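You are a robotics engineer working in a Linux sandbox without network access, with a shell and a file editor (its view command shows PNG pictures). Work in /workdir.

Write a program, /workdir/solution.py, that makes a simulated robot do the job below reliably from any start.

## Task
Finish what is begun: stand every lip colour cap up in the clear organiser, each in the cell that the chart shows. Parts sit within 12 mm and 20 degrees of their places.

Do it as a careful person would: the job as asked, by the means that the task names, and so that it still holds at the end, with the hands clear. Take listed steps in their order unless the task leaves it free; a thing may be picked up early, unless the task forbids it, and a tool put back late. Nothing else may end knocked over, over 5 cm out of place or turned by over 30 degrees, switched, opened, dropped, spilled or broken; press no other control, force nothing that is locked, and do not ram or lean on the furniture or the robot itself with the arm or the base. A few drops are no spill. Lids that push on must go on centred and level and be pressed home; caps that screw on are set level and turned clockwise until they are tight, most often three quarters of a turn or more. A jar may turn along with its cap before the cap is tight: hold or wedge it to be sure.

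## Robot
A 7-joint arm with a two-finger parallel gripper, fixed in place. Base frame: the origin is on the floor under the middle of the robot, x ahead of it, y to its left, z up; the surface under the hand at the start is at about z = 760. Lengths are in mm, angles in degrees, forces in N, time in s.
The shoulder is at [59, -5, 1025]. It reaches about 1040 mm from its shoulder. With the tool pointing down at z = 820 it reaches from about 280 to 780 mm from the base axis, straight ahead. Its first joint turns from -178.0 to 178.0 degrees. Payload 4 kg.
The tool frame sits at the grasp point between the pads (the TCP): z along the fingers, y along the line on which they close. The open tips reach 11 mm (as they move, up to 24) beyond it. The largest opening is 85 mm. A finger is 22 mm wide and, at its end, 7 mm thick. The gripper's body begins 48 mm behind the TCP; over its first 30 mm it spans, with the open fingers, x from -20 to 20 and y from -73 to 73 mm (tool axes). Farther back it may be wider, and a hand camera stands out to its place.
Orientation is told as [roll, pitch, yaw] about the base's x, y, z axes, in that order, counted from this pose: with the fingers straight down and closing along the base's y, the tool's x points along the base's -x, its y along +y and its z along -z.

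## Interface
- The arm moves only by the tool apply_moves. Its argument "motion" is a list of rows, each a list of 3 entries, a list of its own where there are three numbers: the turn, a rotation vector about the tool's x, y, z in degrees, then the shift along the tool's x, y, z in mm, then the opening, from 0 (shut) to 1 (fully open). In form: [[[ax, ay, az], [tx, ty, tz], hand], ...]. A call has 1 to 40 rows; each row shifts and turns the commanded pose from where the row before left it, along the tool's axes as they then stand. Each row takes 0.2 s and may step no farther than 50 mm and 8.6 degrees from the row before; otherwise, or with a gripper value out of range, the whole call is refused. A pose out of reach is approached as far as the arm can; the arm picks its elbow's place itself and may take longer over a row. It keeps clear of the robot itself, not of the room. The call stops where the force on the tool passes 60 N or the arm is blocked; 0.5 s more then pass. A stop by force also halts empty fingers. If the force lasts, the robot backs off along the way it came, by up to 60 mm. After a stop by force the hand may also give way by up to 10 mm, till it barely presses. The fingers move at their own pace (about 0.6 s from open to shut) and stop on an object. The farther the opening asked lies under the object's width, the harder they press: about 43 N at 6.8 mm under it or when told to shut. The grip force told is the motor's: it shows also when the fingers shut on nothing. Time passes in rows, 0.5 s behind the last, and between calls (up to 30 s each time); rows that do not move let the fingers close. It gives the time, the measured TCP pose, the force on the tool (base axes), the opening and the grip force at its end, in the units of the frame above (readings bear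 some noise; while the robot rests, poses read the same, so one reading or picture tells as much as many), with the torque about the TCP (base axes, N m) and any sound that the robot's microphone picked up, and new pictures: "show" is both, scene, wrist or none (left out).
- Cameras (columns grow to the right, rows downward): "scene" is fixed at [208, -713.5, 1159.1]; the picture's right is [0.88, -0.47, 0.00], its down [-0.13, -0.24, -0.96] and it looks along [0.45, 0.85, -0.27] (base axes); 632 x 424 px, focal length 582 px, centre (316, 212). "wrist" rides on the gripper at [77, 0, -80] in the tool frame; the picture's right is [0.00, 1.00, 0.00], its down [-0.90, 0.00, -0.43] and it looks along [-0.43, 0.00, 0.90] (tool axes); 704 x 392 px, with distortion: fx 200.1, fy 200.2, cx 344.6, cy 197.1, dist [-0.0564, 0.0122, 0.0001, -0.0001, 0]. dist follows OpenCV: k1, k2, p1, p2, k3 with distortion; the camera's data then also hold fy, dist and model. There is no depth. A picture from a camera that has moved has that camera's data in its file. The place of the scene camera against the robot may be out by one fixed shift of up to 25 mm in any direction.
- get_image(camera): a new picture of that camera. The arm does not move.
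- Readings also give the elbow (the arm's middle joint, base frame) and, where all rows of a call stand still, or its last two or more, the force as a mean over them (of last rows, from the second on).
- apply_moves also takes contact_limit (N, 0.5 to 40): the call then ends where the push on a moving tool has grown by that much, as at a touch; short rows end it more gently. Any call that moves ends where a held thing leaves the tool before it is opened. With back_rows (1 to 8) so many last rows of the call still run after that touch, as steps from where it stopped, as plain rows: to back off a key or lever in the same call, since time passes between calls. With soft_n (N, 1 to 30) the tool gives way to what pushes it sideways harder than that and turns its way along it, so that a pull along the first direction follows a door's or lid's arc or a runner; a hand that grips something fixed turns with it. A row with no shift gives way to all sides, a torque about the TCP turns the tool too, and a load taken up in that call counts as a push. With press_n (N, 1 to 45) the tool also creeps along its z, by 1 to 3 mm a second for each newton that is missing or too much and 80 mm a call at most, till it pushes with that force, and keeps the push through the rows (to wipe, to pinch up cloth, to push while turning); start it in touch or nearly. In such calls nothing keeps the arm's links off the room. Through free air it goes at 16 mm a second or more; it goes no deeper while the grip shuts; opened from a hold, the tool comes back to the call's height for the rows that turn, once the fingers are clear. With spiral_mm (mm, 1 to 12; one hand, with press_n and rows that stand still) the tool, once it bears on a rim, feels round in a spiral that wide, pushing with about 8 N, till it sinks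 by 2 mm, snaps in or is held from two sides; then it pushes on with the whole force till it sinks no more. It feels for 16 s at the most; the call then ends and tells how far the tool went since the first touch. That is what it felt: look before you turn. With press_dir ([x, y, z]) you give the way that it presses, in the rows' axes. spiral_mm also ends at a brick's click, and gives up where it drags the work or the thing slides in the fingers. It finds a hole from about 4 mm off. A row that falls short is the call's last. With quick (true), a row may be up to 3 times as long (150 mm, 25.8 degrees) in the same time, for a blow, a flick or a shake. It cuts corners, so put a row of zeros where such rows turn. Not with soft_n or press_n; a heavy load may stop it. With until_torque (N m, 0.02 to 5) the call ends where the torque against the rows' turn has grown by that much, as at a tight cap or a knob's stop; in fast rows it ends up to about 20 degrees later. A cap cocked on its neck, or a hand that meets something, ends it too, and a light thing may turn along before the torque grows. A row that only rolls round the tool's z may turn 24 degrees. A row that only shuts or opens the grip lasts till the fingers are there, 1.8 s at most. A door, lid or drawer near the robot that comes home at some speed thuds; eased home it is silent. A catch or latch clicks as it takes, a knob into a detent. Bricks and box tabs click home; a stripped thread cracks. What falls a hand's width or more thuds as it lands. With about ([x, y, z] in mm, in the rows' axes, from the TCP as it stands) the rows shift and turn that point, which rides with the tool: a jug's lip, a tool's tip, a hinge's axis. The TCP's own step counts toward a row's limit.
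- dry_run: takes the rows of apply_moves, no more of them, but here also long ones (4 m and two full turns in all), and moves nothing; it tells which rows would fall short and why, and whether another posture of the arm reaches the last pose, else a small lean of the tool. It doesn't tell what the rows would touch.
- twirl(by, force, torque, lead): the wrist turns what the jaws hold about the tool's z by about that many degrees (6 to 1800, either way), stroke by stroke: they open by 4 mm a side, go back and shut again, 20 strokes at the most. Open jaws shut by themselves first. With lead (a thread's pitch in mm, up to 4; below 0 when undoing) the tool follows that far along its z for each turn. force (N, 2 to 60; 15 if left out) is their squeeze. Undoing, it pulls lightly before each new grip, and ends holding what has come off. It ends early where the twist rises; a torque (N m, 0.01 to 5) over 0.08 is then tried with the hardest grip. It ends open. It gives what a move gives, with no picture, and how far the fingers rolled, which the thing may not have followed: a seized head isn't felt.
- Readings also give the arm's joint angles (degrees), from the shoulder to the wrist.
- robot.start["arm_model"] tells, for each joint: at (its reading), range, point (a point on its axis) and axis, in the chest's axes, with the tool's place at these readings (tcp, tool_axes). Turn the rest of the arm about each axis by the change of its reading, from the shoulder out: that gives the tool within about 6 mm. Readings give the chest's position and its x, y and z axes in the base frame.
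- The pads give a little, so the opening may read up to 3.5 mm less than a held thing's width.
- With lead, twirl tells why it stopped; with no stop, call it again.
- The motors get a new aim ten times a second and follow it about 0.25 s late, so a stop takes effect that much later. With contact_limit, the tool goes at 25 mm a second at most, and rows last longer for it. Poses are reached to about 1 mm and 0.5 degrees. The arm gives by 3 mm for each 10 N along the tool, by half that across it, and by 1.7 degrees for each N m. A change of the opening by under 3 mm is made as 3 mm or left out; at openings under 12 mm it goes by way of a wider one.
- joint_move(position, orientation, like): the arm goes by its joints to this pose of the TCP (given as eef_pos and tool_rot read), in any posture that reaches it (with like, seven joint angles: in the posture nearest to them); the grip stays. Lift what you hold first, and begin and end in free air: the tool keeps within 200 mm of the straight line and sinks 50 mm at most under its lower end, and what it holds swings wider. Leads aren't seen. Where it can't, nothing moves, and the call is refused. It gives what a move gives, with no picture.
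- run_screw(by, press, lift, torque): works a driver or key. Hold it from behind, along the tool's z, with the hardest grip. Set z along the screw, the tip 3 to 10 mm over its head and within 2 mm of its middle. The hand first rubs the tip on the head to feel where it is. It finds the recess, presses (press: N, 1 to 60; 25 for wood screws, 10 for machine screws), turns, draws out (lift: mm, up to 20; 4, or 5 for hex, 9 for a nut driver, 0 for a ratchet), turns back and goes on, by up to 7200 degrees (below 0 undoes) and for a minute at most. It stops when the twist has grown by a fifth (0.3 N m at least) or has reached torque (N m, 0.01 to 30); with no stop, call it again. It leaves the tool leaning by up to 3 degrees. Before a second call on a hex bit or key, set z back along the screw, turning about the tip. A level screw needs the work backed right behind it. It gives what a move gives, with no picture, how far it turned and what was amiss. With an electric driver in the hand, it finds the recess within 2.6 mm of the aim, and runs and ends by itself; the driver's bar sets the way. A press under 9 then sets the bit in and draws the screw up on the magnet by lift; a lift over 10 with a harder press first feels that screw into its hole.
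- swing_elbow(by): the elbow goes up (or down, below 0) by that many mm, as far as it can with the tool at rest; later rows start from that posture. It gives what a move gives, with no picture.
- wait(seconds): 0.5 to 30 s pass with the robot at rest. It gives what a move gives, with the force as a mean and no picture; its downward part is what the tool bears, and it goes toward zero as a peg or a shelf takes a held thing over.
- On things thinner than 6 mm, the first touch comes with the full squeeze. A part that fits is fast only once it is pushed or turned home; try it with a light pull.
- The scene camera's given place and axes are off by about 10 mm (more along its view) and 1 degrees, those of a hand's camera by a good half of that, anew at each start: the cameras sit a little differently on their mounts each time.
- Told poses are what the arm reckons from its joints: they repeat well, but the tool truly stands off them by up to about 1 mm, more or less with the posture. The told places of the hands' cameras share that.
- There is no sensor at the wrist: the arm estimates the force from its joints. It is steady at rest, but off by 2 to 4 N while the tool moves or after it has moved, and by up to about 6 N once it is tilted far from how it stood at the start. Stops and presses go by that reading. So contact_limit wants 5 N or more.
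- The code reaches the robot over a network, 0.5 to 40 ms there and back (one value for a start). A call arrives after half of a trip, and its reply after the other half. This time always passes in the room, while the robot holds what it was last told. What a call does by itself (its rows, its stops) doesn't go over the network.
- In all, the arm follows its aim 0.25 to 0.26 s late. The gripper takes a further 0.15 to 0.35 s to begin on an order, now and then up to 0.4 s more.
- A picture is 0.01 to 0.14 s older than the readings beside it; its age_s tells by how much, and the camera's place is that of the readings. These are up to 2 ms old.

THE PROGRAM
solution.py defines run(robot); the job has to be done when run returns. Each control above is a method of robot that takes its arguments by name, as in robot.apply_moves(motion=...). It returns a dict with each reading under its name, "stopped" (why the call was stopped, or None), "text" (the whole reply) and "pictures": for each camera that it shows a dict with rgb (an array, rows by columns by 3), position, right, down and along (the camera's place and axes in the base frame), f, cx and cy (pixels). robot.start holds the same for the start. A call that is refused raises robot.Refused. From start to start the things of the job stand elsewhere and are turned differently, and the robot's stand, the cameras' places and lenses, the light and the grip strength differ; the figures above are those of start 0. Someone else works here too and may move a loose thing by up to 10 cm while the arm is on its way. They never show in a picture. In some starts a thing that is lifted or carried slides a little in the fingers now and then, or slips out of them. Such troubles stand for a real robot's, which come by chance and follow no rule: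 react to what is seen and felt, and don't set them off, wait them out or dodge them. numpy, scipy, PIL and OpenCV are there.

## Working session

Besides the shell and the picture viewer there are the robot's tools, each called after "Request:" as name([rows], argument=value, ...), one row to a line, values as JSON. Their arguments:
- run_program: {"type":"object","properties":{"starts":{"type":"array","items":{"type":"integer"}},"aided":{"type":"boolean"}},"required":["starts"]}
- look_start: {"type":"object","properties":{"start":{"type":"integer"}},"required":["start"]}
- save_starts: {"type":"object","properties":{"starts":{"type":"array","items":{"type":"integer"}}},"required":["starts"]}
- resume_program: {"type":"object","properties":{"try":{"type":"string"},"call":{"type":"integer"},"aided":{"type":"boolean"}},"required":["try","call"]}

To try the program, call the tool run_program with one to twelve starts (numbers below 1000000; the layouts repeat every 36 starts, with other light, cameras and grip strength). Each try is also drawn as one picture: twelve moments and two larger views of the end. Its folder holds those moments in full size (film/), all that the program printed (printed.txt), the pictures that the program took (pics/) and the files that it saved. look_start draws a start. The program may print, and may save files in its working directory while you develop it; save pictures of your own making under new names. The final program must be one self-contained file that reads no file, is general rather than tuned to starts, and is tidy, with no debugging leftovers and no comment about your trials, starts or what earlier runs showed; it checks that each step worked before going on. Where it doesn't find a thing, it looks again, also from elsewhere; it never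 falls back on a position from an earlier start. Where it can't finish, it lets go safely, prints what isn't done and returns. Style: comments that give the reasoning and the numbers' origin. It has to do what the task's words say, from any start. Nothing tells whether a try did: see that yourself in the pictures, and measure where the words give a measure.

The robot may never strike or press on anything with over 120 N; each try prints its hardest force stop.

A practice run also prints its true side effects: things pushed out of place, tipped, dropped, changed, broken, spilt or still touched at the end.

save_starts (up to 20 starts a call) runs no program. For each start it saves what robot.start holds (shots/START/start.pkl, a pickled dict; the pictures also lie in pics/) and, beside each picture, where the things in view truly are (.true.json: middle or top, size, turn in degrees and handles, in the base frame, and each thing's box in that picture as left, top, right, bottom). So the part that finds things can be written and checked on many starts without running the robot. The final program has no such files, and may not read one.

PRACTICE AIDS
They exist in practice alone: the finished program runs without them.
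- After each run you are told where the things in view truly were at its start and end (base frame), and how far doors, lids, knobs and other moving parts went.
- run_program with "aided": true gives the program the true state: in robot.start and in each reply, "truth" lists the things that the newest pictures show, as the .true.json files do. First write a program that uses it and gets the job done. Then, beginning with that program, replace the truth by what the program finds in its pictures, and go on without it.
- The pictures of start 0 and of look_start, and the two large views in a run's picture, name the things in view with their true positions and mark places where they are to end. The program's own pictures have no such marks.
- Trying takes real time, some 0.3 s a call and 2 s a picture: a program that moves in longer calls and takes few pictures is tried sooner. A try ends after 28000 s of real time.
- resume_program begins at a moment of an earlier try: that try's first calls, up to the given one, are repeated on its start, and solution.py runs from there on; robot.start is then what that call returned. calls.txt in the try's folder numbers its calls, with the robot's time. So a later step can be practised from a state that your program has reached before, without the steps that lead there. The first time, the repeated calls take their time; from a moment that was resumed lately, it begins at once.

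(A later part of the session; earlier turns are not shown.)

View /tmp/m0.png

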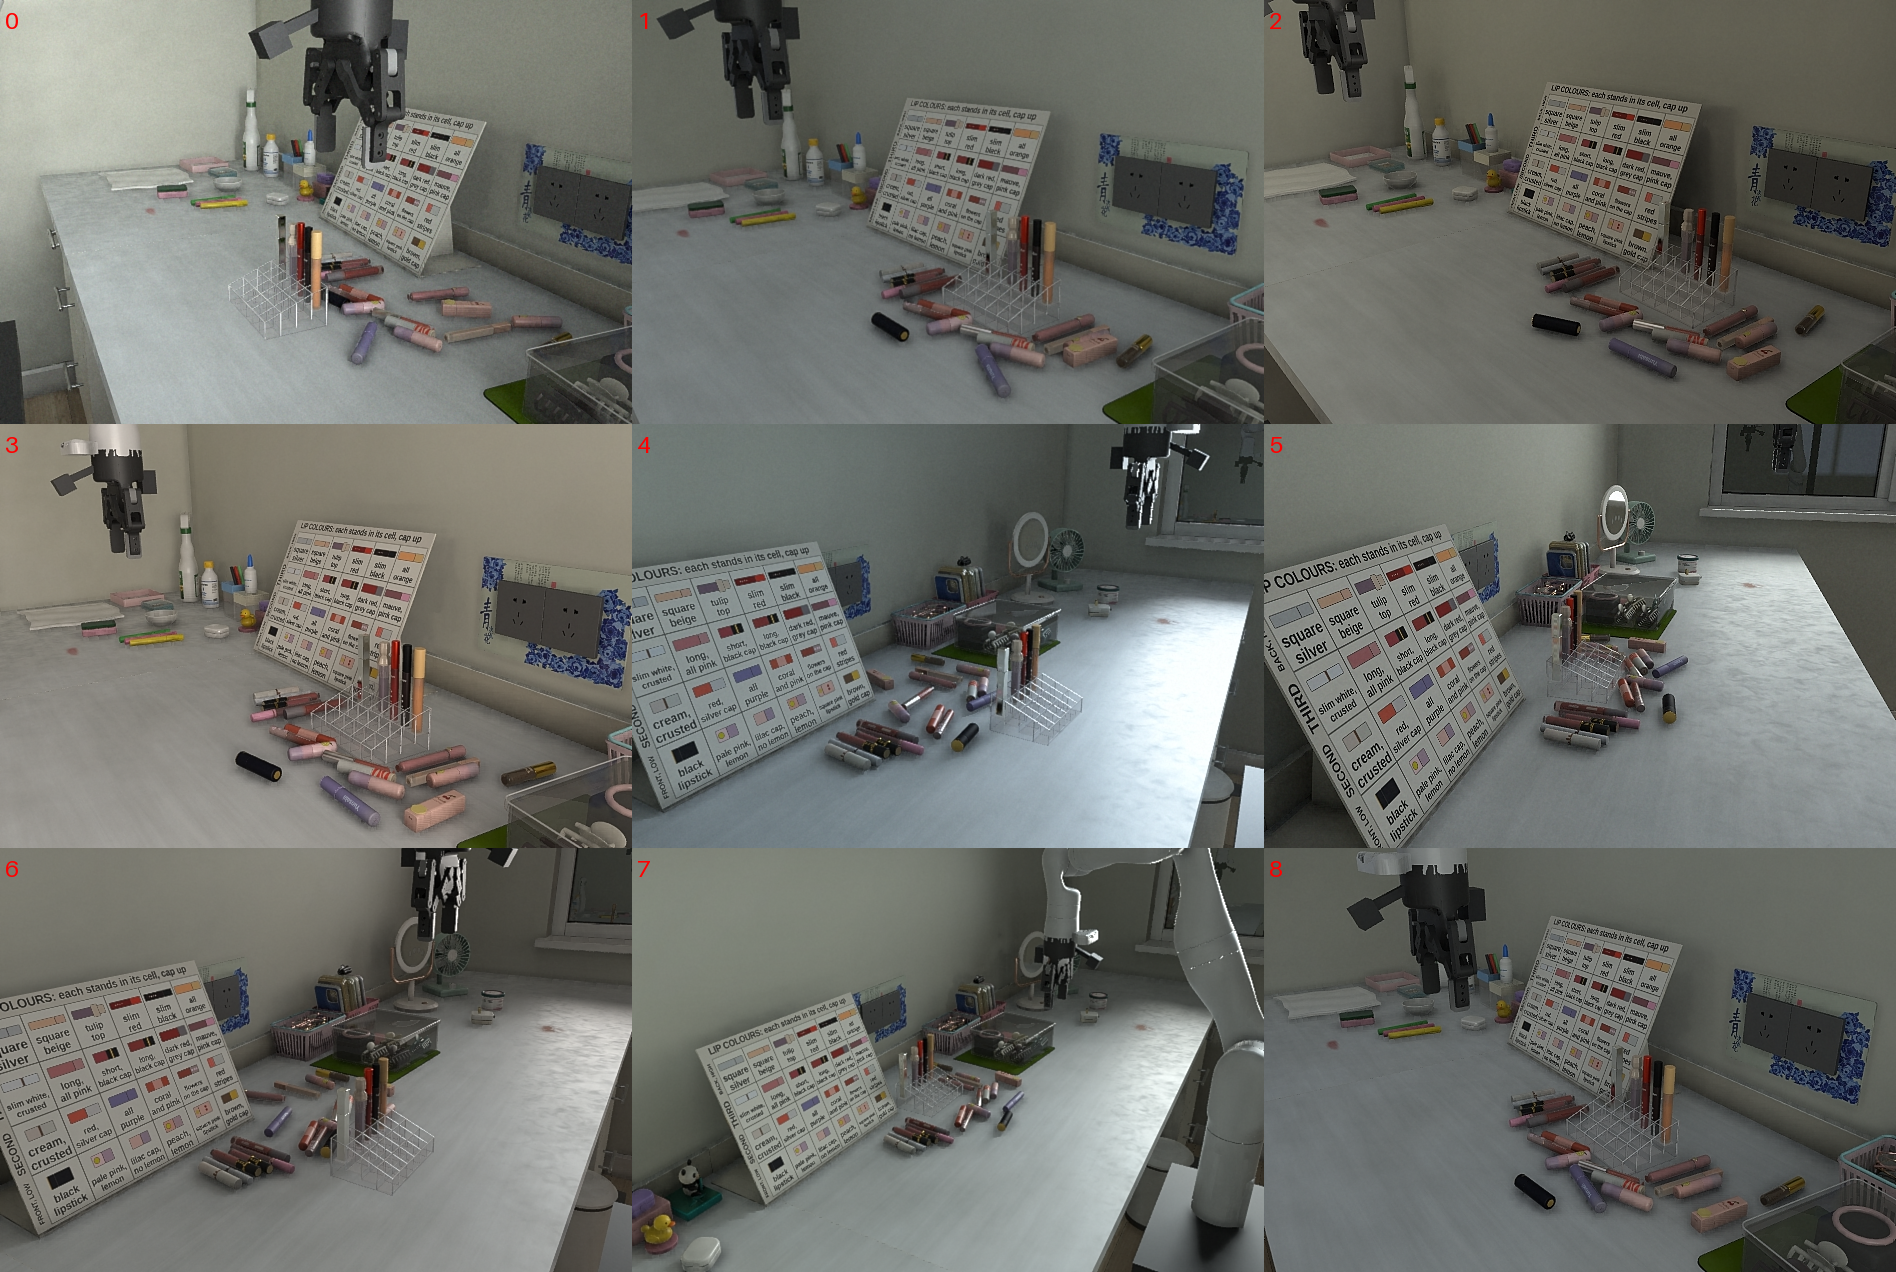

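View /tmp/m2.png

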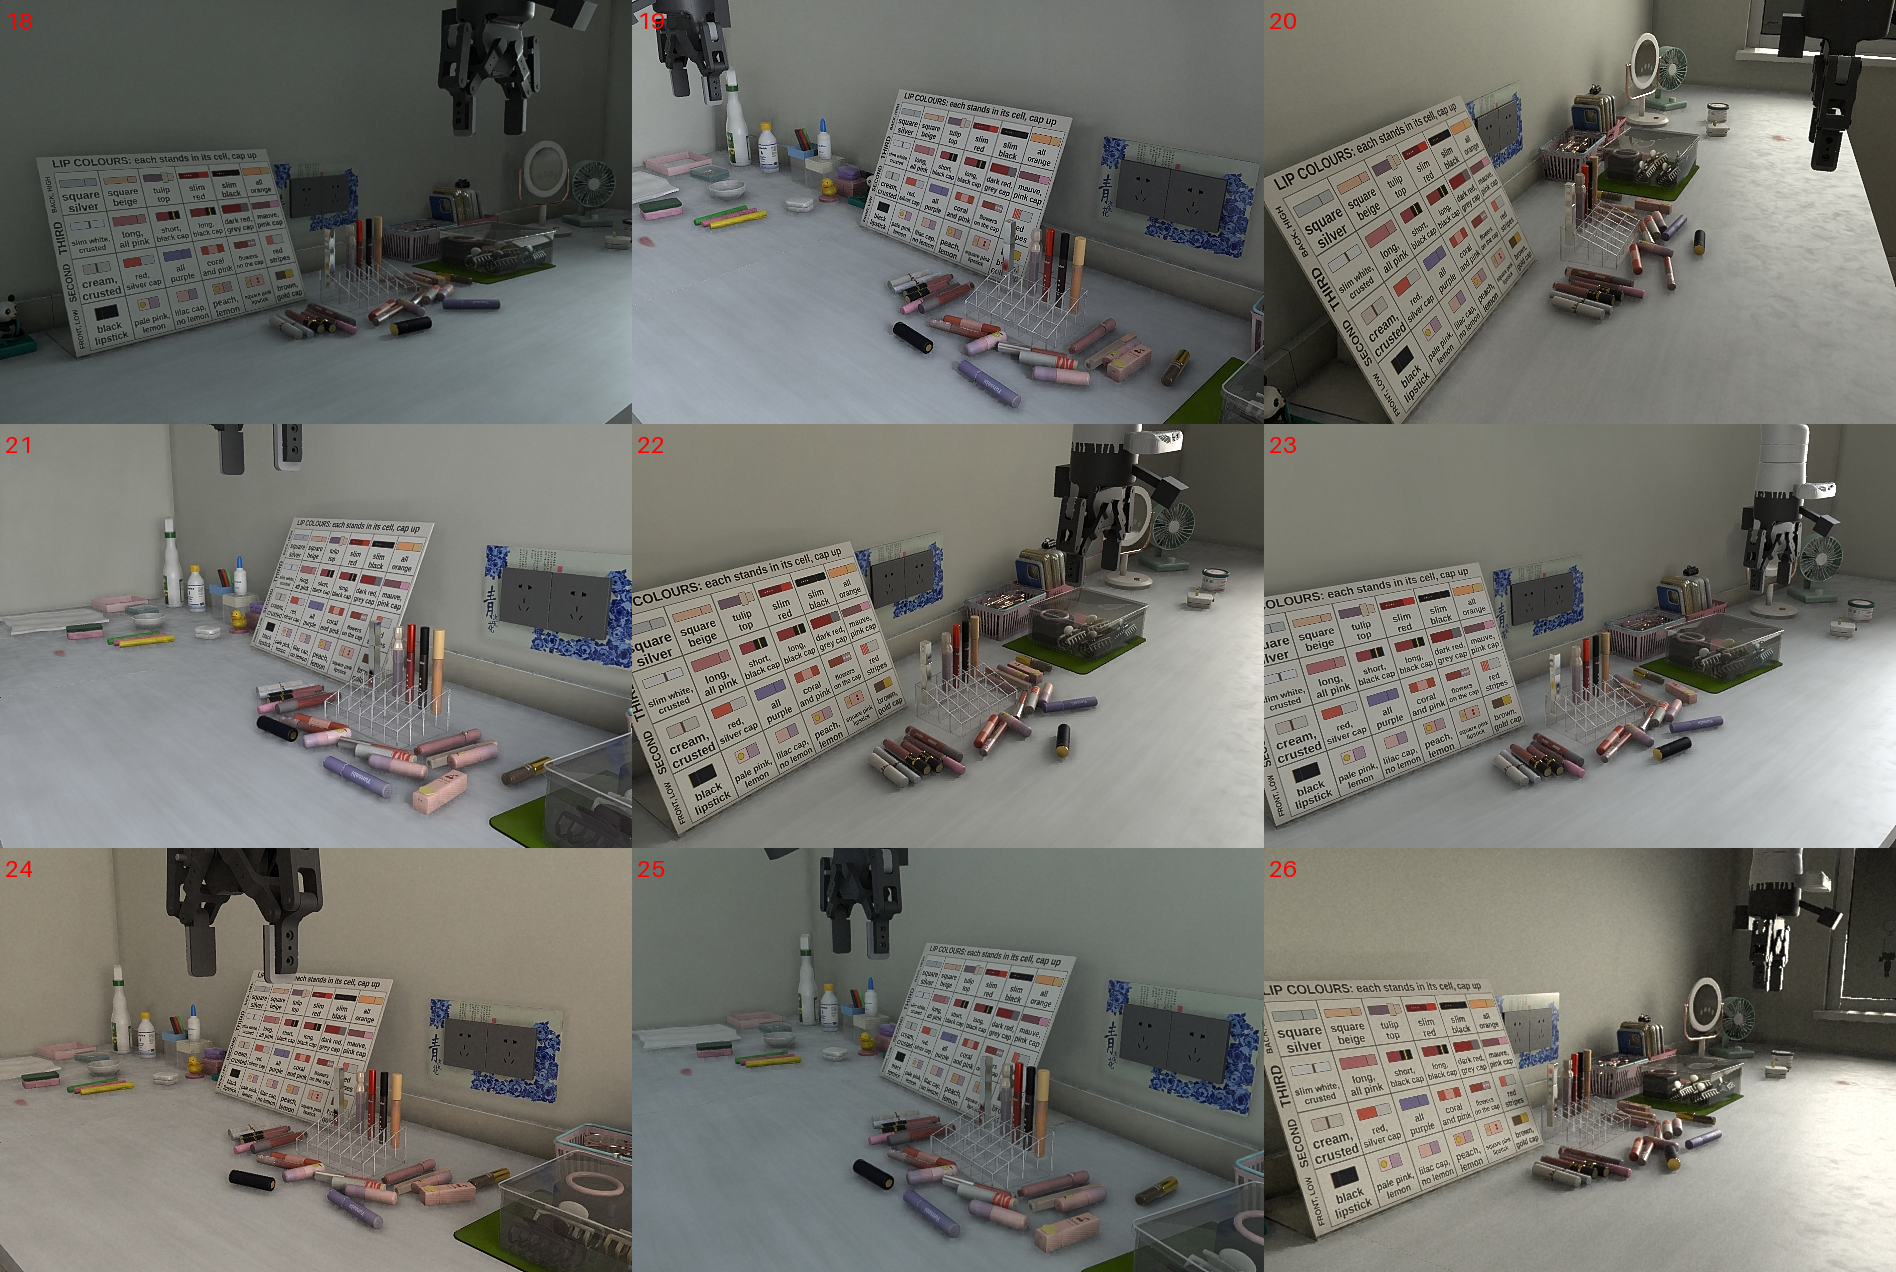

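```bash
cd /workdir; cat > solution.py <<'E'
import numpy as np, pickle, math
from scipy.spatial.transform import Rotation as Rot
R0=np.diag([-1.,1,-1])
def pose(r): return np.array(r['eef_pos'],float), Rot.from_euler('xyz',r['tool_rot'],degrees=True).as_matrix()@R0
def run(robot):
    p,R=pose(robot.start)
    log=[]
    def go(p1,R1,hand=1.0,show='wrist'):
        nonlocal p,R
        p1=np.array(p1,float)
        rv=Rot.from_matrix(R.T@R1).as_rotvec()
        n=int(max(1,math.ceil(np.linalg.norm(p1-p)/45),math.ceil(np.degrees(np.linalg.norm(rv))/8)))
        rows=[];Rc=R
        for i in range(n):
            rows.append([list(np.degrees(rv)/n),list(Rc.T@(p1-p)/n),hand]);Rc=Rc@Rot.from_rotvec(rv/n).as_matrix()
        rows+= [[[0,0,0],[0,0,0],hand]]
        r=robot.apply_moves(motion=rows,show=show)
        p,R=p1,R1
        print(r['text']); print('want',p1, Rot.from_matrix(R1@R0.T).as_euler('xyz',degrees=True))
        log.append(r)
    def Ry(a,yaw=0): return Rot.from_euler('yz',[a,yaw],degrees=True).as_matrix()@R0
    print(robot.start.get('truth'))
    go([560,100,1000],Ry(0),show='both')
    go([600,180,880],Ry(0))
    go([600,180,850],Ry(20))
    go([560,50,860],Ry(0))
    go([560,-50,860],Ry(0))
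    go([580,-150,860],Ry(0))
    go([650,-180,860],Ry(0))
    go([650,-180,860],Ry(-20))
    go([580,0,900],Ry(-30),0.25,show='both')
    go([640,0,860],Ry(-45),0.25,show='both')
    go([640,0,950],Ry(-45),0.0,show='both')
    go([700,0,1000],Ry(0),1)
    go([700,300,1000],Ry(-30),1)
    pickle.dump(log,open('log.pkl','wb'))
    print(log[3].get('truth'))
E
```

```text
(no output)
```

Request:
run_program(starts=[1], aided=true)

```text
start 1: the program ran to its end; ended at 24 s after 13 calls; force stops 0; side effects: none; picture: runs/003_start1/film.png
truly, at the start (base frame, mm): clear lipstick organiser middle [747.0, 14.0, 791.0], turned -91.0 degrees; black lipstick middle [580.0, 79.0, 770.0], turned -179.0 degrees; pale pink lemon-print lip gloss middle [661.0, 9.0, 769.0], turned 76.0 degrees; lilac-cap lip gloss middle [669.0, -117.0, 769.0], turned 22.0 degrees; peach lemon-print lip gloss middle [748.0, -141.0, 769.0], turned -97.0 degrees; square pink lipstick middle [721.0, -157.0, 771.0], turned -98.0 degrees; gold-cap lip gloss middle [776.0, -197.0, 768.0], turned -79.0 degrees; crusted cream lip oil middle [733.0, 231.0, 768.0], turned 81.0 degrees; silver-cap lip gloss middle [688.0, -68.0, 768.0], turned 24.0 degrees; purple lip cream middle [611.0, -125.0, 768.0], turned -26.0 degrees; coral and pink lip tint middle [670.0, 65.0, 768.0], turned -161.0 degrees; flower-cap lip gloss middle [656.0, 51.0, 767.0], turned 15.0 degrees; red-striped lip tint middle [681.0, -96.0, 769.0], turned 24.0 degrees; crusted white lip tint middle [737.0, 212.0, 766.0], turned 82.0 degrees; clear pink lip gloss middle [759.0, -94.0, 768.0], turned -96.0 degrees; short pink black-cap lip gloss middle [722.0, 174.0, 768.0], turned 83.0 degrees
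truly, at the end (base frame, mm): clear lipstick organiser middle [747.0, 14.0, 791.0], turned -91.0 degrees; black lipstick middle [580.0, 79.0, 770.0], turned -179.0 degrees; pale pink lemon-print lip gloss middle [661.0, 9.0, 769.0], turned 76.0 degrees; lilac-cap lip gloss middle [669.0, -117.0, 769.0], turned 22.0 degrees; peach lemon-print lip gloss middle [748.0, -141.0, 769.0], turned -97.0 degrees; square pink lipstick middle [721.0, -157.0, 771.0], turned -98.0 degrees; gold-cap lip gloss middle [776.0, -197.0, 768.0], turned -79.0 degrees; crusted cream lip oil middle [733.0, 231.0, 768.0], turned 81.0 degrees; silver-cap lip gloss middle [688.0, -68.0, 768.0], turned 24.0 degrees; purple lip cream middle [611.0, -125.0, 768.0], turned -26.0 degrees; coral and pink lip tint middle [670.0, 65.0, 768.0], turned -161.0 degrees; flower-cap lip gloss middle [656.0, 51.0, 767.0], turned 15.0 degrees; red-striped lip tint middle [681.0, -96.0, 769.0], turned 24.0 degrees; crusted white lip tint middle [737.0, 212.0, 766.0], turned 82.0 degrees; clear pink lip gloss middle [759.0, -94.0, 768.0], turned -96.0 degrees; short pink black-cap lip gloss middle [722.0, 174.0, 768.0], turned 83.0 degrees
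.0], [0.0, 0.0, 1.0]]
want [ 700.  300. 1000.] [  0. -30.   0.]
[{'name': 'clear lipstick organiser', 'centre': [747.0, 14.0, 791.0], 'size': [152.0, 102.0, 63.0], 'yaw': -91.0, 'tilt': 0, 'foot_top_z': [760.0, 823.0]}, {'name': 'black lipstick', 'centre': [580.0, 79.0, 770.0], 'size': [20.0, 20.0, 27.0], 'yaw': -179.0, 'tilt': 90, 'foot_top_z': [757.0, 783.0]}, {'name': 'pale pink lemon-print lip gloss', 'centre': [661.0, 9.0, 769.0], 'size': [18.0, 18.0, 45.0], 'yaw': 76.0, 'tilt': 90, 'foot_top_z': [760.0, 778.0]}, {'name': 'lilac-cap lip gloss', 'centre': [669.0, -117.0, 769.0], 'size': [18.0, 18.0, 51.0], 'yaw': 22.0, 'tilt': 90, 'foot_top_z': [760.0, 778.0]}, {'name': 'peach lemon-print lip gloss', 'centre': [748.0, -141.0, 769.0], 'size': [18.0, 18.0, 49.0], 'yaw': -97.0, 'tilt': 90, 'foot_top_z': [757.0, 781.0]}, {'name': 'square pink lipstick', 'centre': [721.0, -157.0, 771.0], 'size': [20.0, 21.0, 27.0], 'yaw': -98.0, 'tilt': 90, 'foot_top_z': [760.0, 781.0]}, {'name': 'gold-cap lip gloss', 'centre': [776.0, -197.0, 768.0], 'size': [17.0, 16.0, 52.0], 'yaw': -79.0, 'tilt': 90, 'foot_top_z': [760.0, 776.0]}, {'name': 'crusted cream lip oil', 'centre': [733.0, 231.0, 768.0], 'size': [16.0, 16.0, 51.0], 'yaw': 81.0, 'tilt': 90, 'foot_top_z': [760.0, 776.0]}, {'name': 'silver-cap lip gloss', 'centre': [688.0, -68.0, 768.0], 'size': [15.0, 15.0, 64.0], 'yaw': 24.0, 'tilt': 90, 'foot_top_z': [760.0, 775.0]}, {'name': 'purple lip cream', 'centre': [611.0, -125.0, 768.0], 'size': [17.0, 17.0, 74.0], 'yaw': -26.0, 'tilt': 90, 'foot_top_z': [757.0, 780.0]}, {'name': 'coral and pink lip tint', 'centre': [670.0, 65.0, 768.0], 'size': [16.0, 16.0, 71.0], 'yaw': -161.0, 'tilt': 90, 'foot_top_z': [760.0, 776.0]}, {'name': 'flower-cap lip gloss', 'centre': [656.0, 51.0, 767.0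], 'size': [14.0, 13.0, 65.0], 'yaw': 15.0, 'tilt': 90, 'foot_top_z': [760.0, 773.0]}, {'name': 'red-striped lip tint', 'centre': [681.0, -96.0, 769.0], 'size': [18.0, 18.0, 37.0], 'yaw': 24.0, 'tilt': 90, 'foot_top_z': [760.0, 778.0]}, {'name': 'crusted white lip tint', 'centre': [737.0, 212.0, 766.0], 'size': [13.0, 12.0, 67.0], 'yaw': 82.0, 'tilt': 90, 'foot_top_z': [760.0, 772.0]}, {'name': 'clear pink lip gloss', 'centre': [759.0, -94.0, 768.0], 'size': [16.0, 16.0, 88.0], 'yaw': -96.0, 'tilt': 90, 'foot_top_z': [760.0, 776.0]}, {'name': 'short pink black-cap lip gloss', 'centre': [722.0, 174.0, 768.0], 'size': [16.0, 16.0, 54.0], 'yaw': 83.0, 'tilt': 90, 'foot_top_z': [760.0, 776.0]}]
```

```bash
cd /workdir; ls runs/003_start1 runs/003_start1/pics; cat runs/003_start1/calls.txt; grep -v truth runs/003_start1/printed.txt | cut -c1-200| grep -E "eef|tool_rot|want|joint|stopp|short|force" | head -90
```

```text
runs/003_start1:
calls.txt
film
film.png
log.pkl
pics
printed.txt
solution.py

runs/003_start1/pics:
000_scene.json
000_scene.png
000_wrist.json
000_wrist.png
001_scene.json
001_scene.png
001_wrist.json
001_wrist.png
002_wrist.json
002_wrist.png
003_wrist.json
003_wrist.png
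004_wrist.json
004_wrist.png
005_wrist.json
005_wrist.png
007_wrist.json
007_wrist.png
008_wrist.json
008_wrist.png
009_wrist.json
009_wrist.png
010_scene.json
010_scene.png
010_wrist.json
010_wrist.png
011_scene.json
011_scene.png
011_wrist.json
011_wrist.png
012_scene.json
012_scene.png
012_wrist.json
012_wrist.png
013_wrist.json
013_wrist.png
014_wrist.json
014_wrist.png
1 1.5 s apply_moves
2 3.1 s apply_moves
3 4.4 s apply_moves
4 6.1 s apply_moves
5 7.4 s apply_moves
6 8.9 s apply_moves
7 10.0 s apply_moves
8 11.4 s apply_moves
9 13.1 s apply_moves
10 15.9 s apply_moves
11 17.1 s apply_moves
12 21.4 s apply_moves
13 23.7 s apply_moves
eef_pos: [559.6, 100.2, 999.1]
tool_rot: [0.0, 0.0, 0.0]
wrist_force: [0.3, 0.0, 0.0]
gripper_force: 0.0
joint angles: [-17.9, 40.4, -56.9, 74.5, 33.2, 82.1, 143.4]
joints allow a turn about the tool's z of: [360.0, -50.0]
want [ 560.  100. 1000.] [0. 0. 0.]
eef_pos: [599.5, 180.2, 879.6]
tool_rot: [0.0, 0.0, 0.0]
wrist_force: [0.0, -0.7, -0.3]
gripper_force: 0.0
joint angles: [-4.9, 53.0, -49.8, 72.3, 39.9, 72.1, 135.0]
joints allow a turn about the tool's z of: [360.0, -50.0]
want [600. 180. 880.] [0. 0. 0.]
eef_pos: [600.3, 180.5, 849.9]
tool_rot: [-0.1, 19.9, -0.1]
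wrist_force: [1.4, 0.3, 0.1]
gripper_force: 0.1
joint angles: [1.9, 68.1, -48.1, 43.8, 33.5, 97.6, 146.7]
joints allow a turn about the tool's z of: [350.0, -30.0]
want [600. 180. 850.] [ 0. 20.  0.]
eef_pos: [559.9, 49.6, 860.0]
tool_rot: [0.0, 0.0, 0.0]
wrist_force: [-0.1, 0.8, 0.0]
gripper_force: 0.1
joint angles: [-23.5, 48.6, -52.4, 89.2, 41.7, 63.4, 141.2]
joints allow a turn about the tool's z of: [360.0, -50.0]
want [560.  50. 860.] [0. 0. 0.]
eef_pos: [559.2, -50.1, 860.0]
tool_rot: [0.0, 0.1, 0.0]
wrist_force: [0.9, 1.0, 0.2]
gripper_force: 0.0
joint angles: [-35.2, 48.9, -53.0, 89.3, 42.1, 63.6, 152.2]
joints allow a turn about the tool's z of: [360.0, -40.0]
want [560. -50. 860.] [0. 0. 0.]
eef_pos: [580.1, -150.2, 860.2]
tool_rot: [0.0, 0.1, 0.0]
wrist_force: [0.2, -0.6, 0.7]
gripper_force: 0.1
joint angles: [-42.6, 52.7, -52.4, 80.4, 42.8, 68.0, 165.1]
joints allow a turn about the tool's z of: [360.0, -20.0]
want [ 580. -150.  860.] [0. 0. 0.]
eef_pos: [650.2, -179.4, 859.6]
tool_rot: [0.0, 0.2, 0.1]
wrist_force: [0.8, 1.5, -0.5]
gripper_force: 0.0
joint angles: [-36.4, 60.1, -50.3, 60.2, 43.3, 76.6, 173.2]
joints allow a turn about the tool's z of: [360.0, -10.0]
want [ 650. -180.  860.] [0. 0. 0.]
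eef_pos: [650.6, -180.0, 860.2]
tool_rot: [-0.2, -20.1, -0.1]
wrist_force: [-0.6, 0.0, 0.4]
gripper_force: 0.0
joint angles: [-48.8, 52.1, -52.9, 87.3, 51.9, 44.2, 161.4]
joints allow a turn about the tool's z of: [360.0, -20.0]
want [ 650. -180.  860.] [  0. -20.   0.]
eef_pos: [579.6, 0.1, 900.1]
tool_rot: [0.0, -30.2, -0.1]
wrist_force: [-0.5, 0.4, 0.2]
gripper_force: 0.0
joint angles: [-27.9, 28.6, -37.7, 116.7, 65.6, 19.7, 119.0]
joints allow a turn about the tool's z of: [360.0, -60.0]
want [580.   0. 900.] [  0. -30.   0.]
eef_pos: [640.3, 0.8, 860.2]
tool_rot: [-0.2, -45.2, 0.3]
wrist_force: [-0.9, 0.8, 1.4]
gripper_force: 0.0
joint angles: [-29.8, 44.1, -42.9, 121.6, 137.9, 34.1, 55.5]
joints allow a turn about the tool's z of: [310.0, -170.0]
want [640.   0. 860.] [  0. -45.   0.]
eef_pos: [640.1, 0.4, 950.2]
tool_rot: [-0.1, -45.2, 0.3]
wrist_force: [-0.6, -0.2, 0.0]
gripper_force: 29.0
joint angles: [-23.5, 26.5, -31.2, 117.4, 118.0, 14.5, 67.6]
joints allow a turn about the tool's z of: [270.0, -170.0]
want [640.   0. 950.] [  0. -45.   0.]
eef_pos: [699.8, 0.2, 999.9]
tool_rot: [-0.1, 0.1, 0.0]
wrist_force: [-0.4, -0.4, 0.0]
gripper_force: 0.1
joint angles: [-14.4, 61.6, -71.2, 34.1, 59.0, 103.7, 161.3]
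joints allow a turn about the tool's z of: [350.0, -10.0]
want [ 700.    0. 1000.] [0. 0. 0.]
eef_pos: [699.9, 301.3, 1000.1]
tool_rot: [0.0, -30.1, 0.0]
wrist_force: [0.0, 0.3, 0.0]
gripper_force: 0.1
joint angles: [5.6, 54.1, -66.1, 64.3, 75.1, 73.9, 114.4]
joints allow a turn about the tool's z of: [360.0, -60.0]
```

View /workdir/runs/003_start1/film.png

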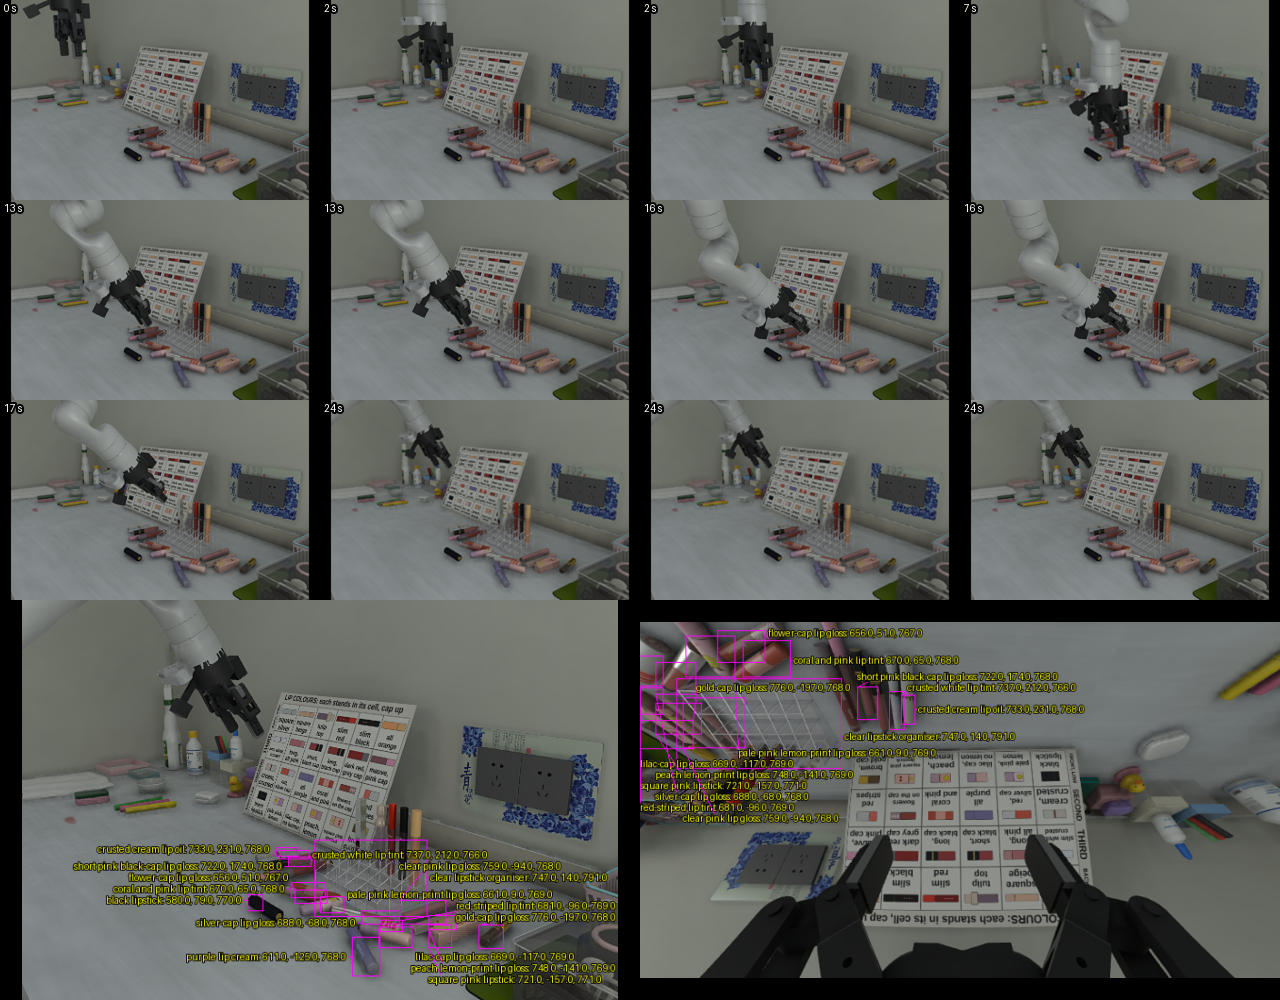

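```bash
cd /workdir; cat > mont.py <<'E'
import sys,cv2,numpy as np
def mont(files,out,cols=2,scale=1.35):
    ims=[]
    for f in files:
        a=cv2.imread(f) if isinstance(f,str) else f
        a=cv2.resize(a,None,fx=scale,fy=scale,interpolation=cv2.INTER_CUBIC)
        if isinstance(f,str): cv2.putText(a,f.split('/')[-1],(5,20),0,0.6,(0,0,255),2)
        ims.append(a)
    h=max(a.shape[0] for a in ims);w=max(a.shape[1] for a in ims)
    rows=(len(ims)+cols-1)//cols
    M=np.zeros((rows*h,cols*w,3),np.uint8)
    for i,a in enumerate(ims): M[i//cols*h:i//cols*h+a.shape[0],i%cols*w:i%cols*w+a.shape[1]]=a
    cv2.imwrite(out,M)
if __name__=='__main__':
    mont(sys.argv[4:],sys.argv[1],int(sys.argv[2]),float(sys.argv[3]))
E
P=runs/003_start1/pics; python3 mont.py /tmp/a.png 2 1.4 $P/00[1234]_wrist.png $P/00[57]_wrist.png;  python3 mont.py /tmp/b.png 2 1.4 $P/00[89]_wrist.png $P/01[0123]_wrist.png
```

```text
(no output)
```

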